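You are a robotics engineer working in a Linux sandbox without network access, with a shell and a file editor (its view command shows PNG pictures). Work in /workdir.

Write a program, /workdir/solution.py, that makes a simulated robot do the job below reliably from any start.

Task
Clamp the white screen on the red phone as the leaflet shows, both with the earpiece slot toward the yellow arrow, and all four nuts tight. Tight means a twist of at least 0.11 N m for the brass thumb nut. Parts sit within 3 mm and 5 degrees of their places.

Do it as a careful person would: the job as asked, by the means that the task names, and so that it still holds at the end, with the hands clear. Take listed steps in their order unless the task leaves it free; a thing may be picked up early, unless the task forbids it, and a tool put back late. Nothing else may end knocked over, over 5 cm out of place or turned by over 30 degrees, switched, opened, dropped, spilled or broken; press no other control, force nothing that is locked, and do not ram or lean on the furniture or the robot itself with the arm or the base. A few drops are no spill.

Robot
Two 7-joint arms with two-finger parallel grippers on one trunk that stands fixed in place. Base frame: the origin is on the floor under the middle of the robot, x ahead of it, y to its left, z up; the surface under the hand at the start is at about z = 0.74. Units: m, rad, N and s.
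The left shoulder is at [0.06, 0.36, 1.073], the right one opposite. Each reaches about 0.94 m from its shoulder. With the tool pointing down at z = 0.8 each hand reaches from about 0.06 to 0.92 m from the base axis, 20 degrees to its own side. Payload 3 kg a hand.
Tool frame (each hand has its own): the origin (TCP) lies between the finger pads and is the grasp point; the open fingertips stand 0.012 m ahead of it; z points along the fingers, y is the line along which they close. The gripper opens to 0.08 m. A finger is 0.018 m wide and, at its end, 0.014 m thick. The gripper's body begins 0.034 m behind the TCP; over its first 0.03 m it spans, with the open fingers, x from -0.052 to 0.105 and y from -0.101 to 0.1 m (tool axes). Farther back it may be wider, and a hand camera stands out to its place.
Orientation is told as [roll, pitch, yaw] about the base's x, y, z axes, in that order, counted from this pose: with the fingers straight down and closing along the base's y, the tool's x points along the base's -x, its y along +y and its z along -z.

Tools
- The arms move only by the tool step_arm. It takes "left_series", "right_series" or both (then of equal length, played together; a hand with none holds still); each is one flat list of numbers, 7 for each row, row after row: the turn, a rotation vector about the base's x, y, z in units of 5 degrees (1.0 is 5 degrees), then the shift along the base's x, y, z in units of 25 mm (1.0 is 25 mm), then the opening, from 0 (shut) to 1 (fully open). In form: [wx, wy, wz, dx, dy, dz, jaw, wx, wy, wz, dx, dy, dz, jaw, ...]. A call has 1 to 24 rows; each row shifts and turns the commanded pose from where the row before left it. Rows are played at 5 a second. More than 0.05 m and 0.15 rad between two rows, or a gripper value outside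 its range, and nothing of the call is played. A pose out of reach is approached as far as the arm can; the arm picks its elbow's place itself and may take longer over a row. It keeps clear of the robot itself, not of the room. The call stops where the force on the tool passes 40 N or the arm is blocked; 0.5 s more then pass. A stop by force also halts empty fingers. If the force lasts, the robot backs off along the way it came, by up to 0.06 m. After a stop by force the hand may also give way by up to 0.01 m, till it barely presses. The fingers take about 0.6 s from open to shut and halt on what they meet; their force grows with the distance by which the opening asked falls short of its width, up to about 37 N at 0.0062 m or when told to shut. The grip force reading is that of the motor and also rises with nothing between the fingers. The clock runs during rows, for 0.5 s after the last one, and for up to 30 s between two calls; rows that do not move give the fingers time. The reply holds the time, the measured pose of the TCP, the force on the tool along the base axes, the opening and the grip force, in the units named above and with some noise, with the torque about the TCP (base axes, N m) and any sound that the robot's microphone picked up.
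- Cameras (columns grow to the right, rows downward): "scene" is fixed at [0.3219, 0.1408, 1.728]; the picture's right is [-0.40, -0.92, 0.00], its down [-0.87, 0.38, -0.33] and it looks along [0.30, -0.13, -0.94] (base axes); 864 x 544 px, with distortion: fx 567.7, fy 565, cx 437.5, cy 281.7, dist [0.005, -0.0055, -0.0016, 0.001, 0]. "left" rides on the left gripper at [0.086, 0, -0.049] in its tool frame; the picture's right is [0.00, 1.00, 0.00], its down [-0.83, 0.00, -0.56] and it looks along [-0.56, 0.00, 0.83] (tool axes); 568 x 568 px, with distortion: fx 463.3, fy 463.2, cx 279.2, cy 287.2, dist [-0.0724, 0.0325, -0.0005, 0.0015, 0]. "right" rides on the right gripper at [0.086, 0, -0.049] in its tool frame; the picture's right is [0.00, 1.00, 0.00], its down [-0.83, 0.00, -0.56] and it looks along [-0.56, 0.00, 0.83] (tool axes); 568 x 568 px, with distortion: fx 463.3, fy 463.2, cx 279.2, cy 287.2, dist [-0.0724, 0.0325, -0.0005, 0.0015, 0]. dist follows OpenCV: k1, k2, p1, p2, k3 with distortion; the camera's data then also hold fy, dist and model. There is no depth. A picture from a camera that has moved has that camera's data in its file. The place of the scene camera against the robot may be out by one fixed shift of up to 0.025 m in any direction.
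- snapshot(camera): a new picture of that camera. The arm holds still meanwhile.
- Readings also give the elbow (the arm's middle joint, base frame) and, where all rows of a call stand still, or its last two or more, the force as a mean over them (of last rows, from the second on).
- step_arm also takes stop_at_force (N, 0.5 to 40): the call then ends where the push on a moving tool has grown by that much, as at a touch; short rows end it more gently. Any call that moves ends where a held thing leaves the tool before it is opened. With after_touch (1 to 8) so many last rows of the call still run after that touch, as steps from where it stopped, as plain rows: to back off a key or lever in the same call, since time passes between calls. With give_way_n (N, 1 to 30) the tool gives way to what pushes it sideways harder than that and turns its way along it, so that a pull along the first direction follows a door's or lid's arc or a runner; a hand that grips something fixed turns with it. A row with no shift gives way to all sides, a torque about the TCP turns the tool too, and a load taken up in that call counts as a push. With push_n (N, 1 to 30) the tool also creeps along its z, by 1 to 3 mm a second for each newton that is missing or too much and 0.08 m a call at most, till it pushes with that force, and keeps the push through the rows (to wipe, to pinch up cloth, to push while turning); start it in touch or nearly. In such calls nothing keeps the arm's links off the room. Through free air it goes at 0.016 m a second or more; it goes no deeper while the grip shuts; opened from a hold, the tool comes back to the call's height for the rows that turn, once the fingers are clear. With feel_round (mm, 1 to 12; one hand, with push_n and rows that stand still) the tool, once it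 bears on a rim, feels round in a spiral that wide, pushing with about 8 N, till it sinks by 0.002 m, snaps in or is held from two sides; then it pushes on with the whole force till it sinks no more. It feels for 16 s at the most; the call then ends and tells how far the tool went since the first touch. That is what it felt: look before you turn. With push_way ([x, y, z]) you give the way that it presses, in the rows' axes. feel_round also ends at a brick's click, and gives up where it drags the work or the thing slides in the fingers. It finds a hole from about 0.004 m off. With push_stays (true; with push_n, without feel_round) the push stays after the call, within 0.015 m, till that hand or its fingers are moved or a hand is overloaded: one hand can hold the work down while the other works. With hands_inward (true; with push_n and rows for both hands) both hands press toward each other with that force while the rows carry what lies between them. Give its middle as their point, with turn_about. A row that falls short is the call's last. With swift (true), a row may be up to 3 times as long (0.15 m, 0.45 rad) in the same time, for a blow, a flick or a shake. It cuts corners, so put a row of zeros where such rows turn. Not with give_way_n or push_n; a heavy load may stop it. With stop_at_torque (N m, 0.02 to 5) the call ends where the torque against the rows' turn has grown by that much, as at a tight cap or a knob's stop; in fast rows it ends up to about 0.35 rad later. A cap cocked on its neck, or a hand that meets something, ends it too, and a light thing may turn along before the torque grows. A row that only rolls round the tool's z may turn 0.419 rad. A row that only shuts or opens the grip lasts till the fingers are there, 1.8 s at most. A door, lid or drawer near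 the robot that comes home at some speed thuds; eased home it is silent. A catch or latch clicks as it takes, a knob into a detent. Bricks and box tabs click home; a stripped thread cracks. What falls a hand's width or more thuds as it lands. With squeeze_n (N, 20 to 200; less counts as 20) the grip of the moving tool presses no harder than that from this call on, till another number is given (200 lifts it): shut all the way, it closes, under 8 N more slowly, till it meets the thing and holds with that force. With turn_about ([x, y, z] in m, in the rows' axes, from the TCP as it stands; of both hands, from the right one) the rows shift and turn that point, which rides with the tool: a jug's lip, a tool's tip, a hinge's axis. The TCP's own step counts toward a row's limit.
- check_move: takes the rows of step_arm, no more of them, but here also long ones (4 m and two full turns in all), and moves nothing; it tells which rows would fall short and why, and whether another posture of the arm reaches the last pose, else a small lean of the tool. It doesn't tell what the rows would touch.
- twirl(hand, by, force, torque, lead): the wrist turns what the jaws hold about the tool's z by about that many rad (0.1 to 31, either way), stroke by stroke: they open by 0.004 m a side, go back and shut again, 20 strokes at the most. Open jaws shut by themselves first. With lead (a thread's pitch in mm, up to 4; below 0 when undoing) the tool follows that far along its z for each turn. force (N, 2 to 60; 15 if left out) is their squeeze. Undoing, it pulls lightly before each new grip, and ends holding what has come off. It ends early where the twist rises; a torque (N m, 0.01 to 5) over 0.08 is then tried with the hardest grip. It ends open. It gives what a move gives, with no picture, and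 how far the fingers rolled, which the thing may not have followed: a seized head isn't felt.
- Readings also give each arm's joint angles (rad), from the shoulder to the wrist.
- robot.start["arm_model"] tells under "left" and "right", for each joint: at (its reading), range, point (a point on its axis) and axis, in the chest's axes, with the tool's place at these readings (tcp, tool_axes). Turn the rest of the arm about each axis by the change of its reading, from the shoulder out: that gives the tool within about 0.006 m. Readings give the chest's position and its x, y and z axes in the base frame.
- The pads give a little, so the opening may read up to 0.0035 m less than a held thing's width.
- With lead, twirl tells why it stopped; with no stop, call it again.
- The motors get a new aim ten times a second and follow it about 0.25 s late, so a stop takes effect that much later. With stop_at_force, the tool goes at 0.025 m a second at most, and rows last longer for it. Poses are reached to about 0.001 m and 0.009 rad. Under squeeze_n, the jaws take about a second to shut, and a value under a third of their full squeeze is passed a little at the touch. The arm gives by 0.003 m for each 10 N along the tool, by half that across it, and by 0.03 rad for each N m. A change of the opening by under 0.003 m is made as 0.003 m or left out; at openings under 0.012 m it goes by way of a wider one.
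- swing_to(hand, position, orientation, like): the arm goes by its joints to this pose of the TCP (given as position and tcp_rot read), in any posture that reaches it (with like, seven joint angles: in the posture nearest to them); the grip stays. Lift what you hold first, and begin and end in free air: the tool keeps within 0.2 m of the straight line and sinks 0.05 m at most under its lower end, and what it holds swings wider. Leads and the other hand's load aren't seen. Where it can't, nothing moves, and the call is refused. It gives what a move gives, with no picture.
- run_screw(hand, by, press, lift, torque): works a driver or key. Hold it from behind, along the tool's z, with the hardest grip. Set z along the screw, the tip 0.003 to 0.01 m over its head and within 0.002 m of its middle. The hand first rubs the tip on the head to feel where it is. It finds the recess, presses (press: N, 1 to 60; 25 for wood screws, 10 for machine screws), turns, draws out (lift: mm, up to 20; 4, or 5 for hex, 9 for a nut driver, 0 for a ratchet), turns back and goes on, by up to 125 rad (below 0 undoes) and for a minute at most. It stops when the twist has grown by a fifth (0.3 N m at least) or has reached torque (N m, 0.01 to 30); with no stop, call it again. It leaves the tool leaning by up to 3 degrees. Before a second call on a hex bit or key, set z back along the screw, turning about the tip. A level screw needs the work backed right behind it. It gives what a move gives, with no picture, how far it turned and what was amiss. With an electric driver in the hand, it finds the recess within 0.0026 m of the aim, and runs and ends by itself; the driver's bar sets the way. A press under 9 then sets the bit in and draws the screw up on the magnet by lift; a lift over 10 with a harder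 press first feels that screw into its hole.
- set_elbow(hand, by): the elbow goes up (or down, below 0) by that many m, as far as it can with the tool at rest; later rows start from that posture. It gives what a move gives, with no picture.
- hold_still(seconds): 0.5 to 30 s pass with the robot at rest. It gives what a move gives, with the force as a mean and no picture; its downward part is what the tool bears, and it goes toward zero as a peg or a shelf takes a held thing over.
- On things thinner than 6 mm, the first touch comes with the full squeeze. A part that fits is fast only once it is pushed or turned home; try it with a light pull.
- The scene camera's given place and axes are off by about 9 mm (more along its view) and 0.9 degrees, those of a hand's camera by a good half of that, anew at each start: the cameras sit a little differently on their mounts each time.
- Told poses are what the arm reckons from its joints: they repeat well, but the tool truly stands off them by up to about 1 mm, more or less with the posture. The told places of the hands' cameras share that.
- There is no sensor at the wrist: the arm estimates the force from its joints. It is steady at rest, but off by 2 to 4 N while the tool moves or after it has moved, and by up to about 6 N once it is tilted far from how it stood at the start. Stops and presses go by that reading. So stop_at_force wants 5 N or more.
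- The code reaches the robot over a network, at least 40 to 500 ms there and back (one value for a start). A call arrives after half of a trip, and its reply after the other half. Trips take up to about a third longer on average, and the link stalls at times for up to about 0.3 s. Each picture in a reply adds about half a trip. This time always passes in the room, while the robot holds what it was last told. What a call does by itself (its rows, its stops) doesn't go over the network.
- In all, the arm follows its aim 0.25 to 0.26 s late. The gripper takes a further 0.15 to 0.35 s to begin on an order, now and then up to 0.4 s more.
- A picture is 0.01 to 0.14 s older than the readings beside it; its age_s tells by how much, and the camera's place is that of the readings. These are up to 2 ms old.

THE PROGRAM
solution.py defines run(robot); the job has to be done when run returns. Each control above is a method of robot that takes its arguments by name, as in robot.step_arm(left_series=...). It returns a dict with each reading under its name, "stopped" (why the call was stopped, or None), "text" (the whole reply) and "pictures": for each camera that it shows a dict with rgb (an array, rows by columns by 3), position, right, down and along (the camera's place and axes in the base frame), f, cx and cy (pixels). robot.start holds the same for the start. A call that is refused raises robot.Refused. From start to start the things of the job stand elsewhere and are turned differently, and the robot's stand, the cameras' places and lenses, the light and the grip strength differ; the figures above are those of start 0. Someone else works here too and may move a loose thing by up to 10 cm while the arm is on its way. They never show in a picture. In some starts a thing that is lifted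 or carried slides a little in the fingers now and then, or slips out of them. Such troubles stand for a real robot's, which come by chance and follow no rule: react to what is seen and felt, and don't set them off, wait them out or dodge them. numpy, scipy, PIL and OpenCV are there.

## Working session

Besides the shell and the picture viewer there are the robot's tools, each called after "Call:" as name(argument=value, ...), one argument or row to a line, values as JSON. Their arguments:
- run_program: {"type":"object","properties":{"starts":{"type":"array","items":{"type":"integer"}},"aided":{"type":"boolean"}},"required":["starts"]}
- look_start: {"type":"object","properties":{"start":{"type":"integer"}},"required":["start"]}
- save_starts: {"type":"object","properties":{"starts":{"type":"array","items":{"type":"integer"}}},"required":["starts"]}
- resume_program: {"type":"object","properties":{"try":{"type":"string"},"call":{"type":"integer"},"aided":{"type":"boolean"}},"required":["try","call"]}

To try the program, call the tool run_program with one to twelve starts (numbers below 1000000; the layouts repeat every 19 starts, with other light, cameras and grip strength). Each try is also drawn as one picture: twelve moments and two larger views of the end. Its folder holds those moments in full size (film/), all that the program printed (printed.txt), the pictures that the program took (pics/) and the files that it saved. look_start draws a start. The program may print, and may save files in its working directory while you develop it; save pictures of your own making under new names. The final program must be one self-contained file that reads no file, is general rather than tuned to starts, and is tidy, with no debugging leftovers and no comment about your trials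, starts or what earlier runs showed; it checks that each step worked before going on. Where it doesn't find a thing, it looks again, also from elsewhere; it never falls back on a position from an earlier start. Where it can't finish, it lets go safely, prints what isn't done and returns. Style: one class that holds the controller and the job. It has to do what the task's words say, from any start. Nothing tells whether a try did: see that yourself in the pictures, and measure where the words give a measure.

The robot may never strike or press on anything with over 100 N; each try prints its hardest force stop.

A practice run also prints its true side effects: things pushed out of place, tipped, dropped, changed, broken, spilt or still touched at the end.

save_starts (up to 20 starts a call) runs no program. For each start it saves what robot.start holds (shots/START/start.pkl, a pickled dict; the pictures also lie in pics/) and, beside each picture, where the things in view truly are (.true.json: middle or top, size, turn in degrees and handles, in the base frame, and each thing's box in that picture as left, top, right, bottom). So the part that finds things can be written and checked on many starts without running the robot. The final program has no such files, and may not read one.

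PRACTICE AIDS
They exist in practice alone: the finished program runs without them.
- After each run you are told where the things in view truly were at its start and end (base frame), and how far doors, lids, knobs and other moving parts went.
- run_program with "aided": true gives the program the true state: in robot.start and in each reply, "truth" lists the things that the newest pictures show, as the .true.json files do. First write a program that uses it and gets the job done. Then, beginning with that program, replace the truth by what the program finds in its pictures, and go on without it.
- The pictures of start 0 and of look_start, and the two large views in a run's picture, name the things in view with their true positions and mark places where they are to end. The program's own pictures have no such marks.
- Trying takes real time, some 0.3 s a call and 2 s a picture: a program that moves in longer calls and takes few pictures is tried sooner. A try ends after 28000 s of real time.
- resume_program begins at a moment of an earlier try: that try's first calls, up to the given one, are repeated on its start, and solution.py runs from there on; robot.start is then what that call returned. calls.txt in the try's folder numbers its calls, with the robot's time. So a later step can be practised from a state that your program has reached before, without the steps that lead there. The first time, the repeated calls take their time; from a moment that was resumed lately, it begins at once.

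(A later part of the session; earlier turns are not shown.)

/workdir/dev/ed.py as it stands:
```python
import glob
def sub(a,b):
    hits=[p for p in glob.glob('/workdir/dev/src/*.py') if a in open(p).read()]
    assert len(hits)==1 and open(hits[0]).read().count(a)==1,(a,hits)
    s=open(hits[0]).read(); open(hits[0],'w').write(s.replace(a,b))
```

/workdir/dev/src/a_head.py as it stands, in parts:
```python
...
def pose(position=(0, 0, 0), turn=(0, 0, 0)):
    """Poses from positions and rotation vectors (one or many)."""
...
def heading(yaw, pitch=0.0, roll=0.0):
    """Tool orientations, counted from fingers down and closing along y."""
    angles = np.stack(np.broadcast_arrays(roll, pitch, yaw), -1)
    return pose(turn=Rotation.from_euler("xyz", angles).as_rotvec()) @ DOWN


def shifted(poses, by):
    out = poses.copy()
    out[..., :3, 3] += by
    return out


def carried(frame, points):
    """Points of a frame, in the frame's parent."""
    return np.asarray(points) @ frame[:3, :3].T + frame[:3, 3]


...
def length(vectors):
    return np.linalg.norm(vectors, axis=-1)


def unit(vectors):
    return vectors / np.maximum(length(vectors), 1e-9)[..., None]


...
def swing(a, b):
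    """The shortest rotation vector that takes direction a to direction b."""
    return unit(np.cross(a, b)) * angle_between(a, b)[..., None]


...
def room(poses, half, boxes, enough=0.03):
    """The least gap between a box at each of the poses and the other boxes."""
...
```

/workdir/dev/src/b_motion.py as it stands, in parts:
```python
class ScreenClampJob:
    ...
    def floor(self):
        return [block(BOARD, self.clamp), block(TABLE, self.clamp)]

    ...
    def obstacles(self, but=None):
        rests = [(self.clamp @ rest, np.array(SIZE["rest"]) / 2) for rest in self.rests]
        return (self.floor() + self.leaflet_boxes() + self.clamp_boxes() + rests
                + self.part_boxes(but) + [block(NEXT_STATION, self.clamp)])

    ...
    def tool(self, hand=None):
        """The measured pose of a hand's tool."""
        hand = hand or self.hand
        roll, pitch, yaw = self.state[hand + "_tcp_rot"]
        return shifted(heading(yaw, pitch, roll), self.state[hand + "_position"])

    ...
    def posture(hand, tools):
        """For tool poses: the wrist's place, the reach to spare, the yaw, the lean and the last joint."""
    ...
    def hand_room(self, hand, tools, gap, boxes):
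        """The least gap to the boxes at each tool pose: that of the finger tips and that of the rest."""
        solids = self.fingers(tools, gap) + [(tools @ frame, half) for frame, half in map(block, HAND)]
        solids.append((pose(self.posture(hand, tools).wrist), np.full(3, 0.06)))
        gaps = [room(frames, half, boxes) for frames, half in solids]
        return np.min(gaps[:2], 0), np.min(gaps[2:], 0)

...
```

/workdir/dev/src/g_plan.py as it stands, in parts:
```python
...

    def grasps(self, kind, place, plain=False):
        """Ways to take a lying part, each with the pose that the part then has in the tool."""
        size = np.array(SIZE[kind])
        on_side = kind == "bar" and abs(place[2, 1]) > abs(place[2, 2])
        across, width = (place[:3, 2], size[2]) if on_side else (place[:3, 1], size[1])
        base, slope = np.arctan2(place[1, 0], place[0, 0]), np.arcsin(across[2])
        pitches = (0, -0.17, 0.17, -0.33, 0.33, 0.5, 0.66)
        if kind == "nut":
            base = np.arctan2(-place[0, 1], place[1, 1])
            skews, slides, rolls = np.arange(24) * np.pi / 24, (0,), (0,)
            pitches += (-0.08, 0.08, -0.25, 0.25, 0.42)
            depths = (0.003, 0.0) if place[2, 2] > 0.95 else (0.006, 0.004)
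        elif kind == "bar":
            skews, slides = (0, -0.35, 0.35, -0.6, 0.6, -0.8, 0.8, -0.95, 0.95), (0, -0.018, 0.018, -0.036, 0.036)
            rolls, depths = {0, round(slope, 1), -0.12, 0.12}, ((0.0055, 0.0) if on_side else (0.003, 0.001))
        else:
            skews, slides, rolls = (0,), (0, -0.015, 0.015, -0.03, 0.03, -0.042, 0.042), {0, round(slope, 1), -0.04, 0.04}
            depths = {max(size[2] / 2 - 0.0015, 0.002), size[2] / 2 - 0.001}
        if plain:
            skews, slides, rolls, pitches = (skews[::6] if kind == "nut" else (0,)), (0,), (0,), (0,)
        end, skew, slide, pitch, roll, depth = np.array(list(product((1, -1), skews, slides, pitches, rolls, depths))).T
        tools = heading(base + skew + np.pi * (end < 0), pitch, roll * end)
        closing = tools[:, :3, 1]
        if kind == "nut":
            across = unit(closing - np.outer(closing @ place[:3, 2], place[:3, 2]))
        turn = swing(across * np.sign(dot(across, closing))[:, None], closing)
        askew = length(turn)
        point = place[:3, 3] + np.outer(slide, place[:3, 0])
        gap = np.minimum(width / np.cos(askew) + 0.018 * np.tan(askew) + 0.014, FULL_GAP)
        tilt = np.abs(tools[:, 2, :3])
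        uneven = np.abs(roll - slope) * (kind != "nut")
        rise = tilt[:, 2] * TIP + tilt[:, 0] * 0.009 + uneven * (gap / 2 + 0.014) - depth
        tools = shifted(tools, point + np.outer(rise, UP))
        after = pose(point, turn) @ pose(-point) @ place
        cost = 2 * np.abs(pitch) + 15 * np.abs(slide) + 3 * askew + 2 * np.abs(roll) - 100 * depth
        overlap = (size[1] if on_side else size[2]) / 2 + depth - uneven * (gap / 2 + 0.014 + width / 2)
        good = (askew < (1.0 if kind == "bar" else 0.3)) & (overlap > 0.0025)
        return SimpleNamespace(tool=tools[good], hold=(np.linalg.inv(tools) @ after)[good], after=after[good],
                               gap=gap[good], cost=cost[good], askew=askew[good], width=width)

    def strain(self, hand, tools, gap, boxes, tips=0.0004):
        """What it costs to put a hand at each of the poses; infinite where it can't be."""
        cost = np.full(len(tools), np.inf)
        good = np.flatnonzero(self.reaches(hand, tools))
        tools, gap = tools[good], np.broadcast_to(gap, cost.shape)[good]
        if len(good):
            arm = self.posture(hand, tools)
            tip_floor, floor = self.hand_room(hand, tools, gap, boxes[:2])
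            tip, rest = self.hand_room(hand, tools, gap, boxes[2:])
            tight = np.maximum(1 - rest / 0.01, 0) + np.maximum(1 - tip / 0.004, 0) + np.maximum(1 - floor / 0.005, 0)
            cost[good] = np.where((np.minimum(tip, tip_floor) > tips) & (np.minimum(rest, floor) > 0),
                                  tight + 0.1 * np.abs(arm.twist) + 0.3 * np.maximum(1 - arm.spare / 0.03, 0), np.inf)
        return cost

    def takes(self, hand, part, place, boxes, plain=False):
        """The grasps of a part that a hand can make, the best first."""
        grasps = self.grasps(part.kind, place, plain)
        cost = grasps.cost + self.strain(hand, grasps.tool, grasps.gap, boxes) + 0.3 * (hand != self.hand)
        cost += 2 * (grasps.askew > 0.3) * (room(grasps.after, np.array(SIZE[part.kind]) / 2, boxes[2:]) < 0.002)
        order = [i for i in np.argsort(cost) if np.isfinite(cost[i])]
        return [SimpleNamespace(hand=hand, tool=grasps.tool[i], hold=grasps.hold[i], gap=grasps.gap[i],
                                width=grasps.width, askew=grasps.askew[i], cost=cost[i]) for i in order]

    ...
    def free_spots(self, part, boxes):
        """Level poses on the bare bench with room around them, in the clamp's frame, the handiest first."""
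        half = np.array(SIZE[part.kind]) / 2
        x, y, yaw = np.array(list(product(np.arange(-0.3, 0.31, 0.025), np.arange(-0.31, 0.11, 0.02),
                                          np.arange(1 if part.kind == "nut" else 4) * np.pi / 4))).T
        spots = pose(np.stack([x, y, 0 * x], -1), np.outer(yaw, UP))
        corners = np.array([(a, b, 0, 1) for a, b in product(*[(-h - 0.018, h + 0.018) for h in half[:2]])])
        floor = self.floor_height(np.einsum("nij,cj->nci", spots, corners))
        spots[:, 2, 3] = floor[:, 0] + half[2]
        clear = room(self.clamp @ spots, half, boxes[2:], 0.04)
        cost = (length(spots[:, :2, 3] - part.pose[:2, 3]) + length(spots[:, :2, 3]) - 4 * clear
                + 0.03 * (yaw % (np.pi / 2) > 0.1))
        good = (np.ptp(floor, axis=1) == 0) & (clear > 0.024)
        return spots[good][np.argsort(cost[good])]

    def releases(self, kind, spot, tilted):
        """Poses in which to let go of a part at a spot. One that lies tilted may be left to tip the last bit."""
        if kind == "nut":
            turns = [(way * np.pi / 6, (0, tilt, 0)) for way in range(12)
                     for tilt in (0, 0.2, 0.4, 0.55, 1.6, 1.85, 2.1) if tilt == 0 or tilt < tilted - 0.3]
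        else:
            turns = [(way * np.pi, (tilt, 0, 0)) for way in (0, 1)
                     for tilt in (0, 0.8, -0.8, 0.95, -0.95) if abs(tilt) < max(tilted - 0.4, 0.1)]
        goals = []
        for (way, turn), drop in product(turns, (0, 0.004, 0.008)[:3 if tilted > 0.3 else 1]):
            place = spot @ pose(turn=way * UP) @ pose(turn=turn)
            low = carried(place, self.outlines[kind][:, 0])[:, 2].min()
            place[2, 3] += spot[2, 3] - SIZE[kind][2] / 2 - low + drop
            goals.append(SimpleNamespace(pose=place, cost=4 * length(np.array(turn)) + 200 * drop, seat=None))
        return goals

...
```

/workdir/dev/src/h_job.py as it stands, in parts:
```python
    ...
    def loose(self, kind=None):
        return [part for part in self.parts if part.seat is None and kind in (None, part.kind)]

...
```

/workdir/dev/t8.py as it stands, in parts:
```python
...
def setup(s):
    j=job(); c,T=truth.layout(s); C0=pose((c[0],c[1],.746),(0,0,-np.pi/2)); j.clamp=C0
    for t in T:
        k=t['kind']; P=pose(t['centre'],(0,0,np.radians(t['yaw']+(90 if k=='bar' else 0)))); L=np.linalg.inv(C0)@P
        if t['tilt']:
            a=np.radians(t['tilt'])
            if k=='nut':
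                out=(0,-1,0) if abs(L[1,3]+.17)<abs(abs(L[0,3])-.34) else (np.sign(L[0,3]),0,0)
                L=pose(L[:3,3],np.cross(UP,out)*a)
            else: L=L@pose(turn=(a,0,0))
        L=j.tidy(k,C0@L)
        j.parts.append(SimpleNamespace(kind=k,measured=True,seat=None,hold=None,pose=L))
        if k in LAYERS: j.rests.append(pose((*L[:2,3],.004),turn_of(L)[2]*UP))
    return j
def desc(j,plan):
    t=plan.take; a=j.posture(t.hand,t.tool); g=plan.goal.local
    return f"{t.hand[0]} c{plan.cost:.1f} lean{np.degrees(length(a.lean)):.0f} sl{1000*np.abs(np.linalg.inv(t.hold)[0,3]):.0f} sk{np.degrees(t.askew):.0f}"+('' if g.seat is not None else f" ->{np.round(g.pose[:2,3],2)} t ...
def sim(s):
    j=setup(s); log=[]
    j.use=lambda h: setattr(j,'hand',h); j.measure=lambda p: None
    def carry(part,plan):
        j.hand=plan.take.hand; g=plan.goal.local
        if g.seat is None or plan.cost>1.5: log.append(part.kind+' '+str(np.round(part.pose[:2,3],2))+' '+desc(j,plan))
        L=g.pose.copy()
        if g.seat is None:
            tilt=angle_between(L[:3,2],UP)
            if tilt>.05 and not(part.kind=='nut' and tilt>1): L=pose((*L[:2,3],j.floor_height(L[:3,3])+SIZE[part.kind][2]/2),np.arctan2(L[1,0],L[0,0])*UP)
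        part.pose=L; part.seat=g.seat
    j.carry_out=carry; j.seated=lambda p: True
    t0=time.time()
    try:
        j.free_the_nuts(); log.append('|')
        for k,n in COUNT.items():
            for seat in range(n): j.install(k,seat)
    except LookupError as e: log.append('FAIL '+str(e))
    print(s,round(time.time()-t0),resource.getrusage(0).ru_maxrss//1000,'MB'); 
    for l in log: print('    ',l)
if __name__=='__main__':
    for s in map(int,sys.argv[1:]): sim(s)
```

```bash
cd /workdir; cat > dev/t9.py <<'EOF'
exec(open('/workdir/dev/t8.py').read().replace("if __name__=='__main__':","if 0:").replace("    print(s,round(time","    return j\n    print(s,round(time"))
def why(j,p):
    P=j.clamp@p.pose; b=j.obstacles(p); g=j.grasps(p.kind,P)
    for h in SIDE:
        a=j.posture(h,g.tool); tip,rest=j.hand_room(h,g.tool,g.gap,b[2:]); tf,rf=j.hand_room(h,g.tool,g.gap,b[:2])
        sc=np.min([a.spare-.002,rest,rf,tip-.0004,tf-.0004,(WRIST_RANGE-np.abs(a.twist))*.02],0)
        for i in np.argsort(-sc)[:2]: print('    ',h,np.round(carried(np.linalg.inv(j.clamp),g.tool[i,:3,3]),3),'lean',np.round(a.lean[i],2),'yaw %.2f twist %.2f spare %.4f tip %.4f %.4f rest %.4f floor %.4f'%(a.yaw[i],a.twist[i],a.spare[i],tip[i],tf[i],rest[i],rf[i]))
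for s in map(int,sys.argv[1:]):
    j=sim(s); kind='bar' if j.loose('bar') else 'nut'
    print(s,'loose',[(p.kind,np.round(p.pose[:2,3],3)) for p in j.loose()])
    for p in j.loose(kind): why(j,p)
    j=setup(s)
    for p in j.loose('nut'):
        if p.pose[1,3]>.06 and abs(p.pose[0,3])<.1: print('  at start',p.pose[:2,3]); why(j,p)
EOF
python3 dev/t9.py 1 2 3 4 11 12 16
```

```text
1 loose [('nut', array([0.043, 0.094]))]
     left [0.043 0.094 0.021] lean [-0.15 -0.2   0.  ] yaw -3.80 twist -2.73 spare 0.0001 tip 0.0119 0.0075 rest -0.0127 floor 0.0264
     left [0.043 0.094 0.021] lean [ 0.1  -0.23  0.  ] yaw 0.39 twist 1.52 spare -0.0075 tip 0.0181 0.0075 rest -0.0128 floor 0.0264
     right [0.043 0.094 0.022] lean [ 0.33 -0.57  0.  ] yaw 3.67 twist 2.35 spare -0.0386 tip 0.0145 0.0075 rest -0.0356 floor 0.0155
     right [0.043 0.094 0.022] lean [ 0.4  -0.52  0.  ] yaw 3.80 twist 2.50 spare -0.0391 tip 0.0121 0.0075 rest -0.0344 floor 0.0155
  at start [0.043 0.094]
     left [0.043 0.094 0.021] lean [-0.15 -0.2   0.  ] yaw -0.65 twist 0.41 spare 0.0001 tip 0.0119 0.0075 rest -0.0012 floor 0.0264
     left [0.043 0.094 0.018] lean [-0.15 -0.2   0.  ] yaw -0.65 twist 0.41 spare -0.0005 tip 0.0113 0.0045 rest -0.0024 floor 0.0234
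     right [0.043 0.094 0.022] lean [ 0.33 -0.57  0.  ] yaw 3.67 twist 2.35 spare -0.0386 tip 0.0145 0.0075 rest -0.0246 floor 0.0155
     right [0.043 0.094 0.022] lean [ 0.4  -0.52  0.  ] yaw 3.80 twist 2.50 spare -0.0391 tip 0.0121 0.0075 rest -0.0245 floor 0.0155
2 loose [('bar', array([ 0.274, -0.18 ])), ('nut', array([ 0.025, -0.11 ])), ('nut', array([ 0.008, -0.183])), ('nut', array([-0.037, -0.113])), ('nut', array([0.286, 0.121]))]
     left [ 0.256 -0.184  0.018] lean [-0.55 -0.39  0.  ] yaw -3.94 twist -2.24 spare 0.1702 tip 0.0130 -0.0006 rest 0.0095 floor 0.0128
     left [ 0.309 -0.173  0.018] lean [-0.55 -0.39  0.  ] yaw -3.94 twist -2.20 spare 0.1241 tip 0.0300 -0.0006 rest 0.0067 floor 0.0128
     right [ 0.274 -0.18   0.018] lean [-0.56  0.37  0.  ] yaw 1.14 twist -0.10 spare 0.2272 tip 0.0300 -0.0005 rest 0.0007 floor 0.0087
     right [ 0.309 -0.173  0.018] lean [-0.56  0.37  0.  ] yaw 1.14 twist -0.03 spare 0.2353 tip 0.0300 -0.0005 rest 0.0085 floor 0.0087
  at start [-0.043  0.104]
     left [-0.043  0.104  0.021] lean [-0.    0.17  0.  ] yaw 0.00 twist 1.13 spare 0.0066 tip 0.0300 0.0075 rest 0.0024 floor 0.0269
     left [-0.043  0.104  0.018] lean [-0.    0.17  0.  ] yaw 0.00 twist 1.13 spare 0.0062 tip 0.0300 0.0045 rest -0.0005 floor 0.0239
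     right [-0.043  0.104  0.021] lean [ 0.12 -0.22  0.  ] yaw 0.52 twist -0.83 spare -0.0002 tip 0.0227 0.0075 rest -0.0029 floor 0.0264
     right [-0.043  0.104  0.022] lean [ 0.26 -0.33  0.  ] yaw 3.80 twist 2.45 spare 0.0225 tip 0.0201 0.0075 rest -0.0042 floor 0.0249
3 loose [('nut', array([0.046, 0.085]))]
     left [0.046 0.085 0.021] lean [-0.03  0.25  0.  ] yaw 0.13 twist 1.30 spare -0.0025 tip 0.0131 0.0075 rest -0.0022 floor 0.0264
     left [0.046 0.085 0.018] lean [-0.03  0.25  0.  ] yaw 0.13 twist 1.30 spare -0.0029 tip 0.0131 0.0045 rest -0.0051 floor 0.0234
     right [0.046 0.085 0.022] lean [ 0.64 -0.17  0.  ] yaw -1.83 twist -3.03 spare 0.0563 tip -0.0038 0.0075 rest -0.0114 floor 0.0155
     right [0.046 0.085 0.019] lean [ 0. -0.  0.] yaw 0.39 twist -0.93 spare -0.0077 tip 0.0081 0.0075 rest -0.0117 floor 0.0275
  at start [-0.005  0.084]
     left [-0.005  0.084  0.019] lean [ 0. -0.  0.] yaw 0.00 twist 1.14 spare 0.0613 tip 0.0064 0.0075 rest 0.0060 floor 0.0275
     left [-0.005  0.084  0.02 ] lean [-0.    0.08  0.  ] yaw 0.00 twist 1.13 spare 0.0466 tip 0.0064 0.0075 rest 0.0060 floor 0.0273
     right [-0.005  0.084  0.021] lean [-0.   -0.25  0.  ] yaw 3.14 twist 1.73 spare 0.0025 tip 0.0064 0.0075 rest -0.0023 floor 0.0264
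     right [-0.005  0.084  0.021] lean [ 0.   -0.25  0.  ] yaw 0.00 twist -1.41 spare 0.0025 tip 0.0064 0.0075 rest -0.0023 floor 0.0264
  at start [0.046 0.085]
     left [0.046 0.085 0.021] lean [ 0.02  0.17 -0.  ] yaw -0.13 twist 1.06 spare 0.0086 tip 0.0053 0.0075 rest -0.0007 floor 0.0269
     left [0.046 0.085 0.021] lean [ 0.04  0.16 -0.  ] yaw -0.26 twist 0.93 spare 0.0077 tip 0.0047 0.0075 rest -0.0007 floor 0.0269
     right [0.046 0.085 0.021] lean [-0.12 -0.12  0.  ] yaw -0.79 twist -2.15 spare -0.0006 tip 0.0002 0.0075 rest -0.0042 floor 0.0269
     right [0.046 0.085 0.021] lean [-0.12 -0.12  0.  ] yaw 2.36 twist 0.99 spare -0.0006 tip 0.0002 0.0075 rest -0.0042 floor 0.0269
4 loose [('bar', array([0.074, 0.112])), ('nut', array([ 0.05 , -0.253])), ('nut', array([-0.045,  0.099])), ('nut', array([-0.118, -0.076])), ('nut', array([ 0.124, -0.177]))]
     left [0.056 0.116 0.018] lean [ 0.13 -0.3   0.  ] yaw 0.41 twist 1.79 spare -0.0031 tip 0.0073 0.0035 rest -0.0019 floor 0.0146
     left [0.056 0.116 0.016] lean [ 0.13 -0.3   0.  ] yaw 0.41 twist 1.79 spare -0.0034 tip 0.0066 0.0015 rest -0.0025 floor 0.0126
     right [0.074 0.112 0.018] lean [ 0.13 -0.3   0.  ] yaw 0.41 twist -0.75 spare 0.0781 tip 0.0108 0.0035 rest -0.0017 floor 0.0146
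     right [0.056 0.116 0.018] lean [ 0.13 -0.3   0.  ] yaw 0.41 twist -0.77 spare 0.0683 tip 0.0073 0.0035 rest -0.0019 floor 0.0146
  at start [-0.045  0.099]
     left [-0.045  0.099  0.02 ] lean [ 0.02  0.08 -0.  ] yaw -0.26 twist 0.94 spare 0.0097 tip 0.0249 0.0075 rest -0.0022 floor 0.0273
     left [-0.045  0.099  0.017] lean [ 0.02  0.08 -0.  ] yaw -0.26 twist 0.94 spare 0.0093 tip 0.0249 0.0045 rest -0.0022 floor 0.0243
     right [-0.045  0.099  0.022] lean [ 0.2  -0.26  0.  ] yaw 0.65 twist -0.64 spare 0.0395 tip 0.0170 0.0075 rest -0.0034 floor 0.0186
     right [-0.045  0.099  0.022] lean [ 0.2  -0.26  0.  ] yaw 3.80 twist 2.50 spare 0.0395 tip 0.0170 0.0075 rest -0.0034 floor 0.0258
11 loose [('nut', array([0.038, 0.101]))]
     left [0.038 0.101 0.021] lean [-0.15 -0.2   0.  ] yaw -3.80 twist -2.51 spare 0.0297 tip 0.0188 0.0075 rest -0.0103 floor 0.0264
     left [0.038 0.101 0.021] lean [-0.08 -0.15  0.  ] yaw -0.52 twist 0.77 spare 0.0174 tip 0.0215 0.0075 rest -0.0104 floor 0.0269
     right [0.038 0.101 0.021] lean [ 0.07  0.16 -0.  ] yaw -0.39 twist -1.57 spare -0.0030 tip 0.0224 0.0075 rest -0.0058 floor 0.0269
     right [0.038 0.101 0.018] lean [ 0.07  0.16 -0.  ] yaw -0.39 twist -1.57 spare -0.0034 tip 0.0224 0.0045 rest -0.0064 floor 0.0239
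  at start [0.038 0.101]
     left [0.038 0.101 0.021] lean [-0.12 -0.22  0.  ] yaw -0.52 twist 0.77 spare 0.0302 tip 0.0217 0.0075 rest -0.0006 floor 0.0264
     left [0.038 0.101 0.021] lean [-0.08 -0.15  0.  ] yaw -0.52 twist 0.77 spare 0.0174 tip 0.0215 0.0075 rest -0.0019 floor 0.0269
     right [0.038 0.101 0.021] lean [-0.12 -0.22  0.  ] yaw -0.52 twist -1.79 spare 0.0456 tip 0.0217 0.0075 rest -0.0006 floor 0.0264
     right [0.038 0.101 0.021] lean [-0.08 -0.15  0.  ] yaw -0.52 twist -1.77 spare 0.0383 tip 0.0215 0.0075 rest -0.0019 floor 0.0269
12 loose [('nut', array([-0.049,  0.089]))]
     left [-0.049  0.089  0.02 ] lean [-0.02  0.08  0.  ] yaw 0.26 twist 1.51 spare 0.0028 tip 0.0149 0.0075 rest -0.0051 floor 0.0273
     left [-0.049  0.089  0.02 ] lean [-0.01  0.08  0.  ] yaw 0.13 twist 1.38 spare 0.0015 tip 0.0189 0.0075 rest -0.0051 floor 0.0273
     right [-0.049  0.089  0.02 ] lean [-0.02  0.08  0.  ] yaw 0.26 twist -0.99 spare -0.0001 tip 0.0149 0.0075 rest -0.0051 floor 0.0273
     right [-0.049  0.089  0.02 ] lean [-0.01  0.08  0.  ] yaw 0.13 twist -1.12 spare 0.0005 tip 0.0189 0.0075 rest -0.0051 floor 0.0273
  at start [-0.049  0.089]
     left [-0.049  0.089  0.021] lean [ 0.18 -0.18  0.  ] yaw -2.36 twist -1.03 spare 0.0266 tip 0.0045 0.0075 rest -0.0043 floor 0.0264
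     left [-0.049  0.089  0.021] lean [ 0.18 -0.18  0.  ] yaw 0.79 twist 2.11 spare 0.0266 tip 0.0045 0.0075 rest -0.0043 floor 0.0264
     right [-0.049  0.089  0.021] lean [ 0.18 -0.18  0.  ] yaw 3.93 twist 2.69 spare 0.0566 tip 0.0045 0.0075 rest -0.0043 floor 0.0264
     right [-0.049  0.089  0.021] lean [ 0.18 -0.18  0.  ] yaw 0.79 twist -0.45 spare 0.0566 tip 0.0045 0.0075 rest -0.0043 floor 0.0264
16 loose [('nut', array([-0.038,  0.118]))]
     left [-0.038  0.118  0.02 ] lean [-0.    0.08  0.  ] yaw 0.00 twist 1.14 spare 0.0092 tip 0.0255 0.0075 rest -0.0059 floor 0.0273
     left [-0.038  0.118  0.019] lean [ 0. -0.  0.] yaw -0.26 twist 0.88 spare 0.0239 tip 0.0168 0.0075 rest -0.0059 floor 0.0275
     right [-0.038  0.118  0.019] lean [ 0.25 -0.61  0.  ] yaw 3.53 twist 2.17 spare 0.0321 tip 0.0114 0.0045 rest -0.0060 floor 0.0125
     right [-0.038  0.118  0.022] lean [ 0.25 -0.61  0.  ] yaw 3.53 twist 2.17 spare 0.0329 tip 0.0124 0.0075 rest -0.0060 floor 0.0155
  at start [-0.038  0.118]
     left [-0.038  0.118  0.019] lean [ 0.13 -0.3   0.  ] yaw 0.39 twist 1.60 spare 0.0633 tip 0.0114 0.0045 rest -0.0033 floor 0.0156
     left [-0.038  0.118  0.022] lean [ 0.13 -0.3   0.  ] yaw 0.39 twist 1.60 spare 0.0639 tip 0.0124 0.0075 rest -0.0033 floor 0.0186
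     right [-0.038  0.118  0.022] lean [ 0.13 -0.3   0.  ] yaw 0.39 twist -0.96 spare 0.0017 tip 0.0124 0.0075 rest -0.0033 floor 0.0186
     right [-0.038  0.118  0.019] lean [ 0.13 -0.3   0.  ] yaw 0.39 twist -0.96 spare 0.0011 tip 0.0114 0.0045 rest -0.0033 floor 0.0156
```

```bash
cd /workdir; python3 - <<'EOF'
import re
p='/workdir/dev/src/g_plan.py'; s=open(p).read()
a=s.index('    def grasps('); b=s.index('    def strain(')
s=s[:a]+'''    def grasps(self, kind, place, plain=False):
        """Ways to take a lying part, each with the pose that the part then has in the tool.

        Where the hand has little room, its jaws may stand askew or off to one side:
        they turn and slide the part into line as they close.
        """
        size = np.array(SIZE[kind])
        on_side = kind == "bar" and abs(place[2, 1]) > abs(place[2, 2])
        across, width, height = (place[:3, 2], size[2], size[1]) if on_side else (place[:3, 1], size[1], size[2])
        base, slope = np.arctan2(place[1, 0], place[0, 0]), np.arcsin(across[2]) * (kind != "nut")
        skews = slides = asides = rolls = (0,)
        pitches = (0, -0.17, 0.17, -0.33, 0.33, 0.5, 0.66)
        if kind == "nut":
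            skews, asides = np.arange(24) * np.pi / 24, (0, -0.012, 0.012, -0.023, 0.023)
            pitches, depths = pitches + (-0.08, 0.08, -0.25, 0.25), (0.003, 0) if place[2, 2] > 0.95 else (0.006, 0.004)
        elif kind == "bar":
            skews, slides = (0, -0.3, 0.3, -0.5, 0.5, -0.7, 0.7, -0.9, 0.9), (0, -0.018, 0.018, -0.034, 0.034)
            asides, rolls = (0, -0.012, 0.012, -0.023, 0.023), {0, round(slope, 1)}
            depths = (0.0055, 0.002, -0.001) if on_side else (0.003, 0.001, -0.001)
        else:
            slides, rolls = (0, -0.015, 0.015, -0.03, 0.03, -0.042, 0.042), {0, round(slope, 1), -0.04, 0.04}
            depths = {max(height / 2 - 0.0015, 0.002), height / 2 - 0.001}
        if plain:
            skews, slides, asides, rolls, pitches = skews[::6 if kind == "nut" else 99], (0,), (0,), (0,), (0,)
        end, skew, slide, aside, pitch, roll, depth = np.array(
            list(product((1, -1), skews, slides, asides, pitches, rolls, depths))).T
        tools = heading(base + skew + np.pi * (end < 0), pitch, roll * end)
        closing = tools[:, :3, 1]
        if kind == "nut":
            across = unit(closing - np.outer(closing @ place[:3, 2], place[:3, 2]))
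        turn = swing(across * np.sign(dot(across, closing))[:, None], closing)
        askew = length(turn)
        point = place[:3, 3] + np.outer(slide, place[:3, 0])
        middle = point + aside[:, None] * closing
        gap = (width + 0.018 * np.sin(askew)) / np.maximum(np.cos(askew), 0.1) + 2 * np.abs(aside) + 0.014
        tilt, uneven = np.abs(tools[:, 2, :3]), np.abs(roll - slope)
        rise = tilt[:, 2] * TIP + tilt[:, 0] * 0.009 + uneven * (gap / 2 + 0.014) - depth
        tools = shifted(tools, middle + np.outer(rise, UP))
        after = pose(middle, turn) @ pose(-point) @ place
        overlap = height / 2 + depth - uneven * (gap / 2 + 0.014 + width / 2)
        level = abs(place[2, 2]) > 0.99 or on_side
        good = (gap < FULL_GAP + 0.005) & (overlap > 0.0025) & (level | (aside == 0))
        good &= askew < (1.0 if kind == "bar" and level else 0.3)
        cost = 2 * np.abs(pitch) + 15 * np.abs(slide) + 40 * np.abs(aside) + 3 * askew + 2 * np.abs(roll) - 150 * depth
        return SimpleNamespace(tool=tools[good], hold=(np.linalg.inv(tools) @ after)[good], after=after[good],
                               gap=np.minimum(gap[good], FULL_GAP), cost=cost[good], askew=askew[good], width=width,
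                               shoved=((askew > 0.25) | (aside != 0))[good])

'''+s[b:]
a=s.index('        cost += 2 * (grasps.askew > 0.3)'); b=s.index('        order = [i for')
s=s[:a]+'''        half = np.array(SIZE[part.kind]) / 2
        cost[grasps.shoved & (room(grasps.after, half, boxes[2:]) < 0.001)] = np.inf
        cost[grasps.shoved & (room(grasps.after, half, boxes[:1]) < -0.002)] = np.inf
'''+s[b:]
s=s.replace("order = [i for i in np.argsort(cost) if np.isfinite(cost[i])]","order = [i for i in np.argsort(cost)[:300] if np.isfinite(cost[i])]")
s=s.replace("(0, 0.8, -0.8, 0.95, -0.95) if abs(tilt) < max(tilted - 0.4, 0.1)]","(0, 0.95, -0.95, 1.02, -1.02) if abs(tilt) < max(tilted - 0.4, 0.1)]")
s=s.replace("(0, 0.004, 0.008)[:3 if tilted > 0.3 else 1]","(0, 0.004, 0.008, 0.011)[:4 if tilted > 0.3 else 1]")
open(p,'w').write(s)
p='/workdir/dev/t8.py'; s=open(p).read()
s=s.replace("            else: L=L@pose(turn=(a,0,0))","            else: L=max((L@pose(turn=(g*a,0,0)) for g in (1,-1)),key=lambda Q: room((C0@Q)[None],np.array(SIZE[k])/2,j.floor())[0])")
s=s.replace('sk{np.degrees(t.askew):.0f}"','sk{np.degrees(t.askew):.0f} gap{1000*t.gap:.0f}"').replace("plan.cost>1.5","plan.cost>1.0")
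open(p,'w').write(s)
EOF
(python3 dev/t8.py 0 1 2 3 4 5 6 7 8 > /tmp/a.txt 2>&1 &  python3 dev/t8.py 9 10 11 12 13 14 15 16 17 18 > /tmp/b.txt 2>&1; wait); cat /tmp/a.txt /tmp/b.txt | grep -v "plate .* l c0.[789]"
```

```text
0 19 166 MB
     |
     green pad [-0.2  -0.01] l c1.3 lean0 sl0 sk0 gap72
1 15 166 MB
     nut [0.04 0.09] l c3.0 lean14 sl0 sk0 gap80 ->[-0.02 -0.11] t0
     |
     green pad [-0.2  -0.01] l c1.4 lean0 sl0 sk0 gap72
     plate [-0.2   0.09] l c1.2 lean10 sl42 sk2 gap73 ->[-0.07 -0.23] t0
     bar [0.33 0.05] r c0.3 lean0 sl18 sk0 gap30 ->[ 0.13 -0.09] t0
     bar [0.23 0.1 ] r c3.1 lean19 sl34 sk17 gap80
     nut [ 0.15 -0.19] l c2.3 lean14 sl8 sk0 gap38 ->[ 0.1  -0.13] t32
2 13 208 MB
     |
     green pad [-0.2  -0.01] l c1.3 lean0 sl0 sk0 gap72
     nut [-0.04  0.1 ] l c1.2 lean0 sl0 sk0 gap80
     nut [ 0.01 -0.18] l c-0.1 lean5 sl6 sk0 gap38 ->[ 0.   -0.11] t0
3 18 208 MB
     nut [-0.    0.08] l c0.6 lean0 sl0 sk0 gap38 ->[ 0.03 -0.11] t0
     nut [0.05 0.08] l c1.0 lean0 sl0 sk0 gap80 ->[ 0.1  -0.11] t0
     |
     green pad [-0.2  -0.01] l c1.3 lean0 sl0 sk0 gap72
     nut [ 0.22 -0.18] r c-0.1 lean5 sl6 sk0 gap38 ->[ 0.1  -0.11] t0
4 5 208 MB
     |
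     green pad [-0.2  -0.01] l c1.3 lean0 sl0 sk0 gap72
     FAIL the hands can't get at the bar
5 18 208 MB
     |
     green pad [-0.2  -0.01] l c1.3 lean0 sl0 sk0 gap72
     bar [0.28 0.18] r c5.3 lean19 sl18 sk40 gap74 ->[0.18 0.05] t0
6 12 208 MB
     |
     green pad [-0.2  -0.01] l c1.3 lean0 sl0 sk0 gap72
     nut [-0.01  0.11] l c1.3 lean0 sl0 sk0 gap38
7 13 208 MB
     |
     green pad [-0.2  -0.01] l c1.3 lean0 sl0 sk0 gap72
8 13 208 MB
     |
     green pad [-0.21 -0.01] l c1.3 lean0 sl0 sk0 gap72
     bar [0.09 0.1 ] r c4.0 lean10 sl34 sk52 gap62 ->[0.18 0.05] t0
     nut [-0.06  0.1 ] l c1.2 lean0 sl0 sk0 gap80
9 18 160 MB
     nut [-0.01  0.08] l c0.6 lean0 sl0 sk0 gap38 ->[ 0.   -0.11] t0
     |
     green pad [-0.2  -0.01] l c1.3 lean0 sl0 sk0 gap72
10 14 186 MB
     |
     green pad [-0.2  -0.01] l c1.3 lean0 sl0 sk0 gap72
     nut [-0.06  0.12] l c2.1 lean0 sl0 sk0 gap80
     nut [ 0.05 -0.18] l c0.1 lean10 sl7 sk0 gap38 ->[ 0.03 -0.11] t0
11 15 219 MB
     nut [0.04 0.1 ] r c1.2 lean0 sl0 sk0 gap62 ->[0.15 0.09] t0
     |
     green pad [-0.2  -0.01] l c1.3 lean0 sl0 sk0 gap72
     bar [0.22 0.08] r c1.1 lean0 sl34 sk0 gap30
     nut [ 0.26 -0.18] r c0.4 lean19 sl8 sk0 gap38 ->[ 0.1  -0.11] t0
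12 20 219 MB
     |
     green pad [-0.21 -0.01] l c1.3 lean0 sl0 sk0 gap72
     nut [-0.05  0.09] r c1.5 lean0 sl0 sk0 gap80
     nut [-0.03 -0.09] r c0.9 lean29 sl0 sk0 gap38 ->[ 0.   -0.11] t0
13 19 219 MB
     |
     green pad [-0.2  -0.01] l c1.3 lean0 sl0 sk0 gap72
     bar [ 0.28 -0.18] r c9.0 lean10 sl18 sk0 gap23 ->[ 0.13 -0.09] t58
14 14 219 MB
     |
     green pad [-0.2  -0.01] l c1.3 lean0 sl0 sk0 gap72
     nut [ 0.06 -0.13] r c0.4 lean0 sl0 sk0 gap38 ->[ 0.13 -0.11] t0
     nut [ 0.13 -0.11] r c-0.1 lean0 sl0 sk0 gap38 ->[0.15 0.07] t0
     nut [-0.03 -0.11] r c0.6 lean0 sl0 sk0 gap38 ->[-0.07 -0.21] t0
     nut [-0.07 -0.21] r c-0.4 lean0 sl0 sk0 gap38 ->[-0.1  -0.23] t0
     FAIL the hands can't get at the bar
15 16 219 MB
     |
     green pad [-0.2  -0.01] l c1.3 lean0 sl0 sk0 gap72
16 20 219 MB
     nut [-0.04  0.12] l c2.3 lean10 sl0 sk0 gap80 ->[ 0.03 -0.11] t0
     |
     green pad [-0.2  -0.01] l c1.3 lean0 sl0 sk0 gap72
     nut [-0.02 -0.1 ] r c1.0 lean0 sl0 sk0 gap38
17 13 219 MB
     |
     green pad [-0.2  -0.01] l c1.3 lean0 sl0 sk0 gap72
     bar [0.2  0.07] r c1.1 lean19 sl34 sk0 gap30
     nut [0.01 0.11] l c1.2 lean0 sl0 sk0 gap62
18 14 219 MB
     |
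     green pad [-0.2  -0.01] l c1.3 lean0 sl0 sk0 gap72
     orange pad [ 0.2  -0.01] r c-0.2 lean0 sl0 sk0 gap72 ->[ 0.13 -0.25] t0
     plate [-0.21  0.09] l c1.1 lean10 sl42 sk2 gap73 ->[-0.12 -0.23] t0
     bar [0.3 0.1] r c1.2 lean19 sl34 sk0 gap30
     bar [0.16 0.09] r c2.6 lean19 sl34 sk29 gap42 ->[ 0.13 -0.09] t0
```

```bash
cd /workdir; python3 - <<'EOF'
import sys; sys.path.insert(0,'/workdir/dev')
from ed import sub
sub("(0, -0.3, 0.3, -0.5, 0.5, -0.7, 0.7, -0.9, 0.9), (0, -0.018, 0.018, -0.034, 0.034)","np.r_[0, 0.3:1.15:0.16, -0.3:-1.15:-0.16], (0, -0.018, 0.018, -0.034, 0.034)")
sub("(0.003, 0.001, -0.001)","(0.003, 0.0005, -0.002)")
sub("(overlap > 0.0025)","(overlap > 0.002)")
sub('askew < (1.0 if kind == "bar" and level else 0.3)','askew < (1.15 if kind == "bar" and level else 0.3)')
sub("if take.askew < 0.3\n","if take.askew < 0.1\n")
EOF
python3 dev/t8.py 4 14 8 5 1 18 | grep -v "green\|plate .* l c0.[789]"
```

```text
4 5 140 MB
     |
     FAIL the hands can't get at the bar
14 18 165 MB
     |
     nut [0.05 0.11] r c2.0 lean10 sl0 sk0 gap80 ->[0.15 0.07] t0
8 14 179 MB
     |
     bar [0.09 0.1 ] r c3.7 lean10 sl18 sk63 gap80 ->[0.18 0.05] t0
     nut [-0.06  0.1 ] l c1.2 lean0 sl0 sk0 gap80
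5 17 179 MB
     |
     bar [0.28 0.18] r c3.9 lean19 sl0 sk63 gap80 ->[0.18 0.05] t0
1 17 185 MB
     nut [0.04 0.09] l c3.0 lean14 sl0 sk0 gap80 ->[-0.02 -0.11] t0
     |
     plate [-0.2   0.09] l c1.2 lean10 sl42 sk2 gap73 ->[-0.07 -0.23] t0
     bar [0.33 0.05] r c0.3 lean0 sl18 sk0 gap30 ->[ 0.13 -0.09] t0
     bar [0.23 0.1 ] r c3.1 lean19 sl34 sk17 gap80 ->[ 0.13 -0.09] t0
     nut [ 0.15 -0.19] l c2.3 lean14 sl8 sk0 gap38 ->[ 0.1  -0.13] t32
18 15 188 MB
     |
     orange pad [ 0.2  -0.01] r c-0.2 lean0 sl0 sk0 gap72 ->[ 0.13 -0.25] t0
     plate [-0.21  0.09] l c1.1 lean10 sl42 sk2 gap73 ->[-0.12 -0.23] t0
     bar [0.3 0.1] r c1.2 lean19 sl34 sk0 gap30
     bar [0.16 0.09] r c2.5 lean19 sl34 sk26 gap41 ->[ 0.13 -0.09] t0
```

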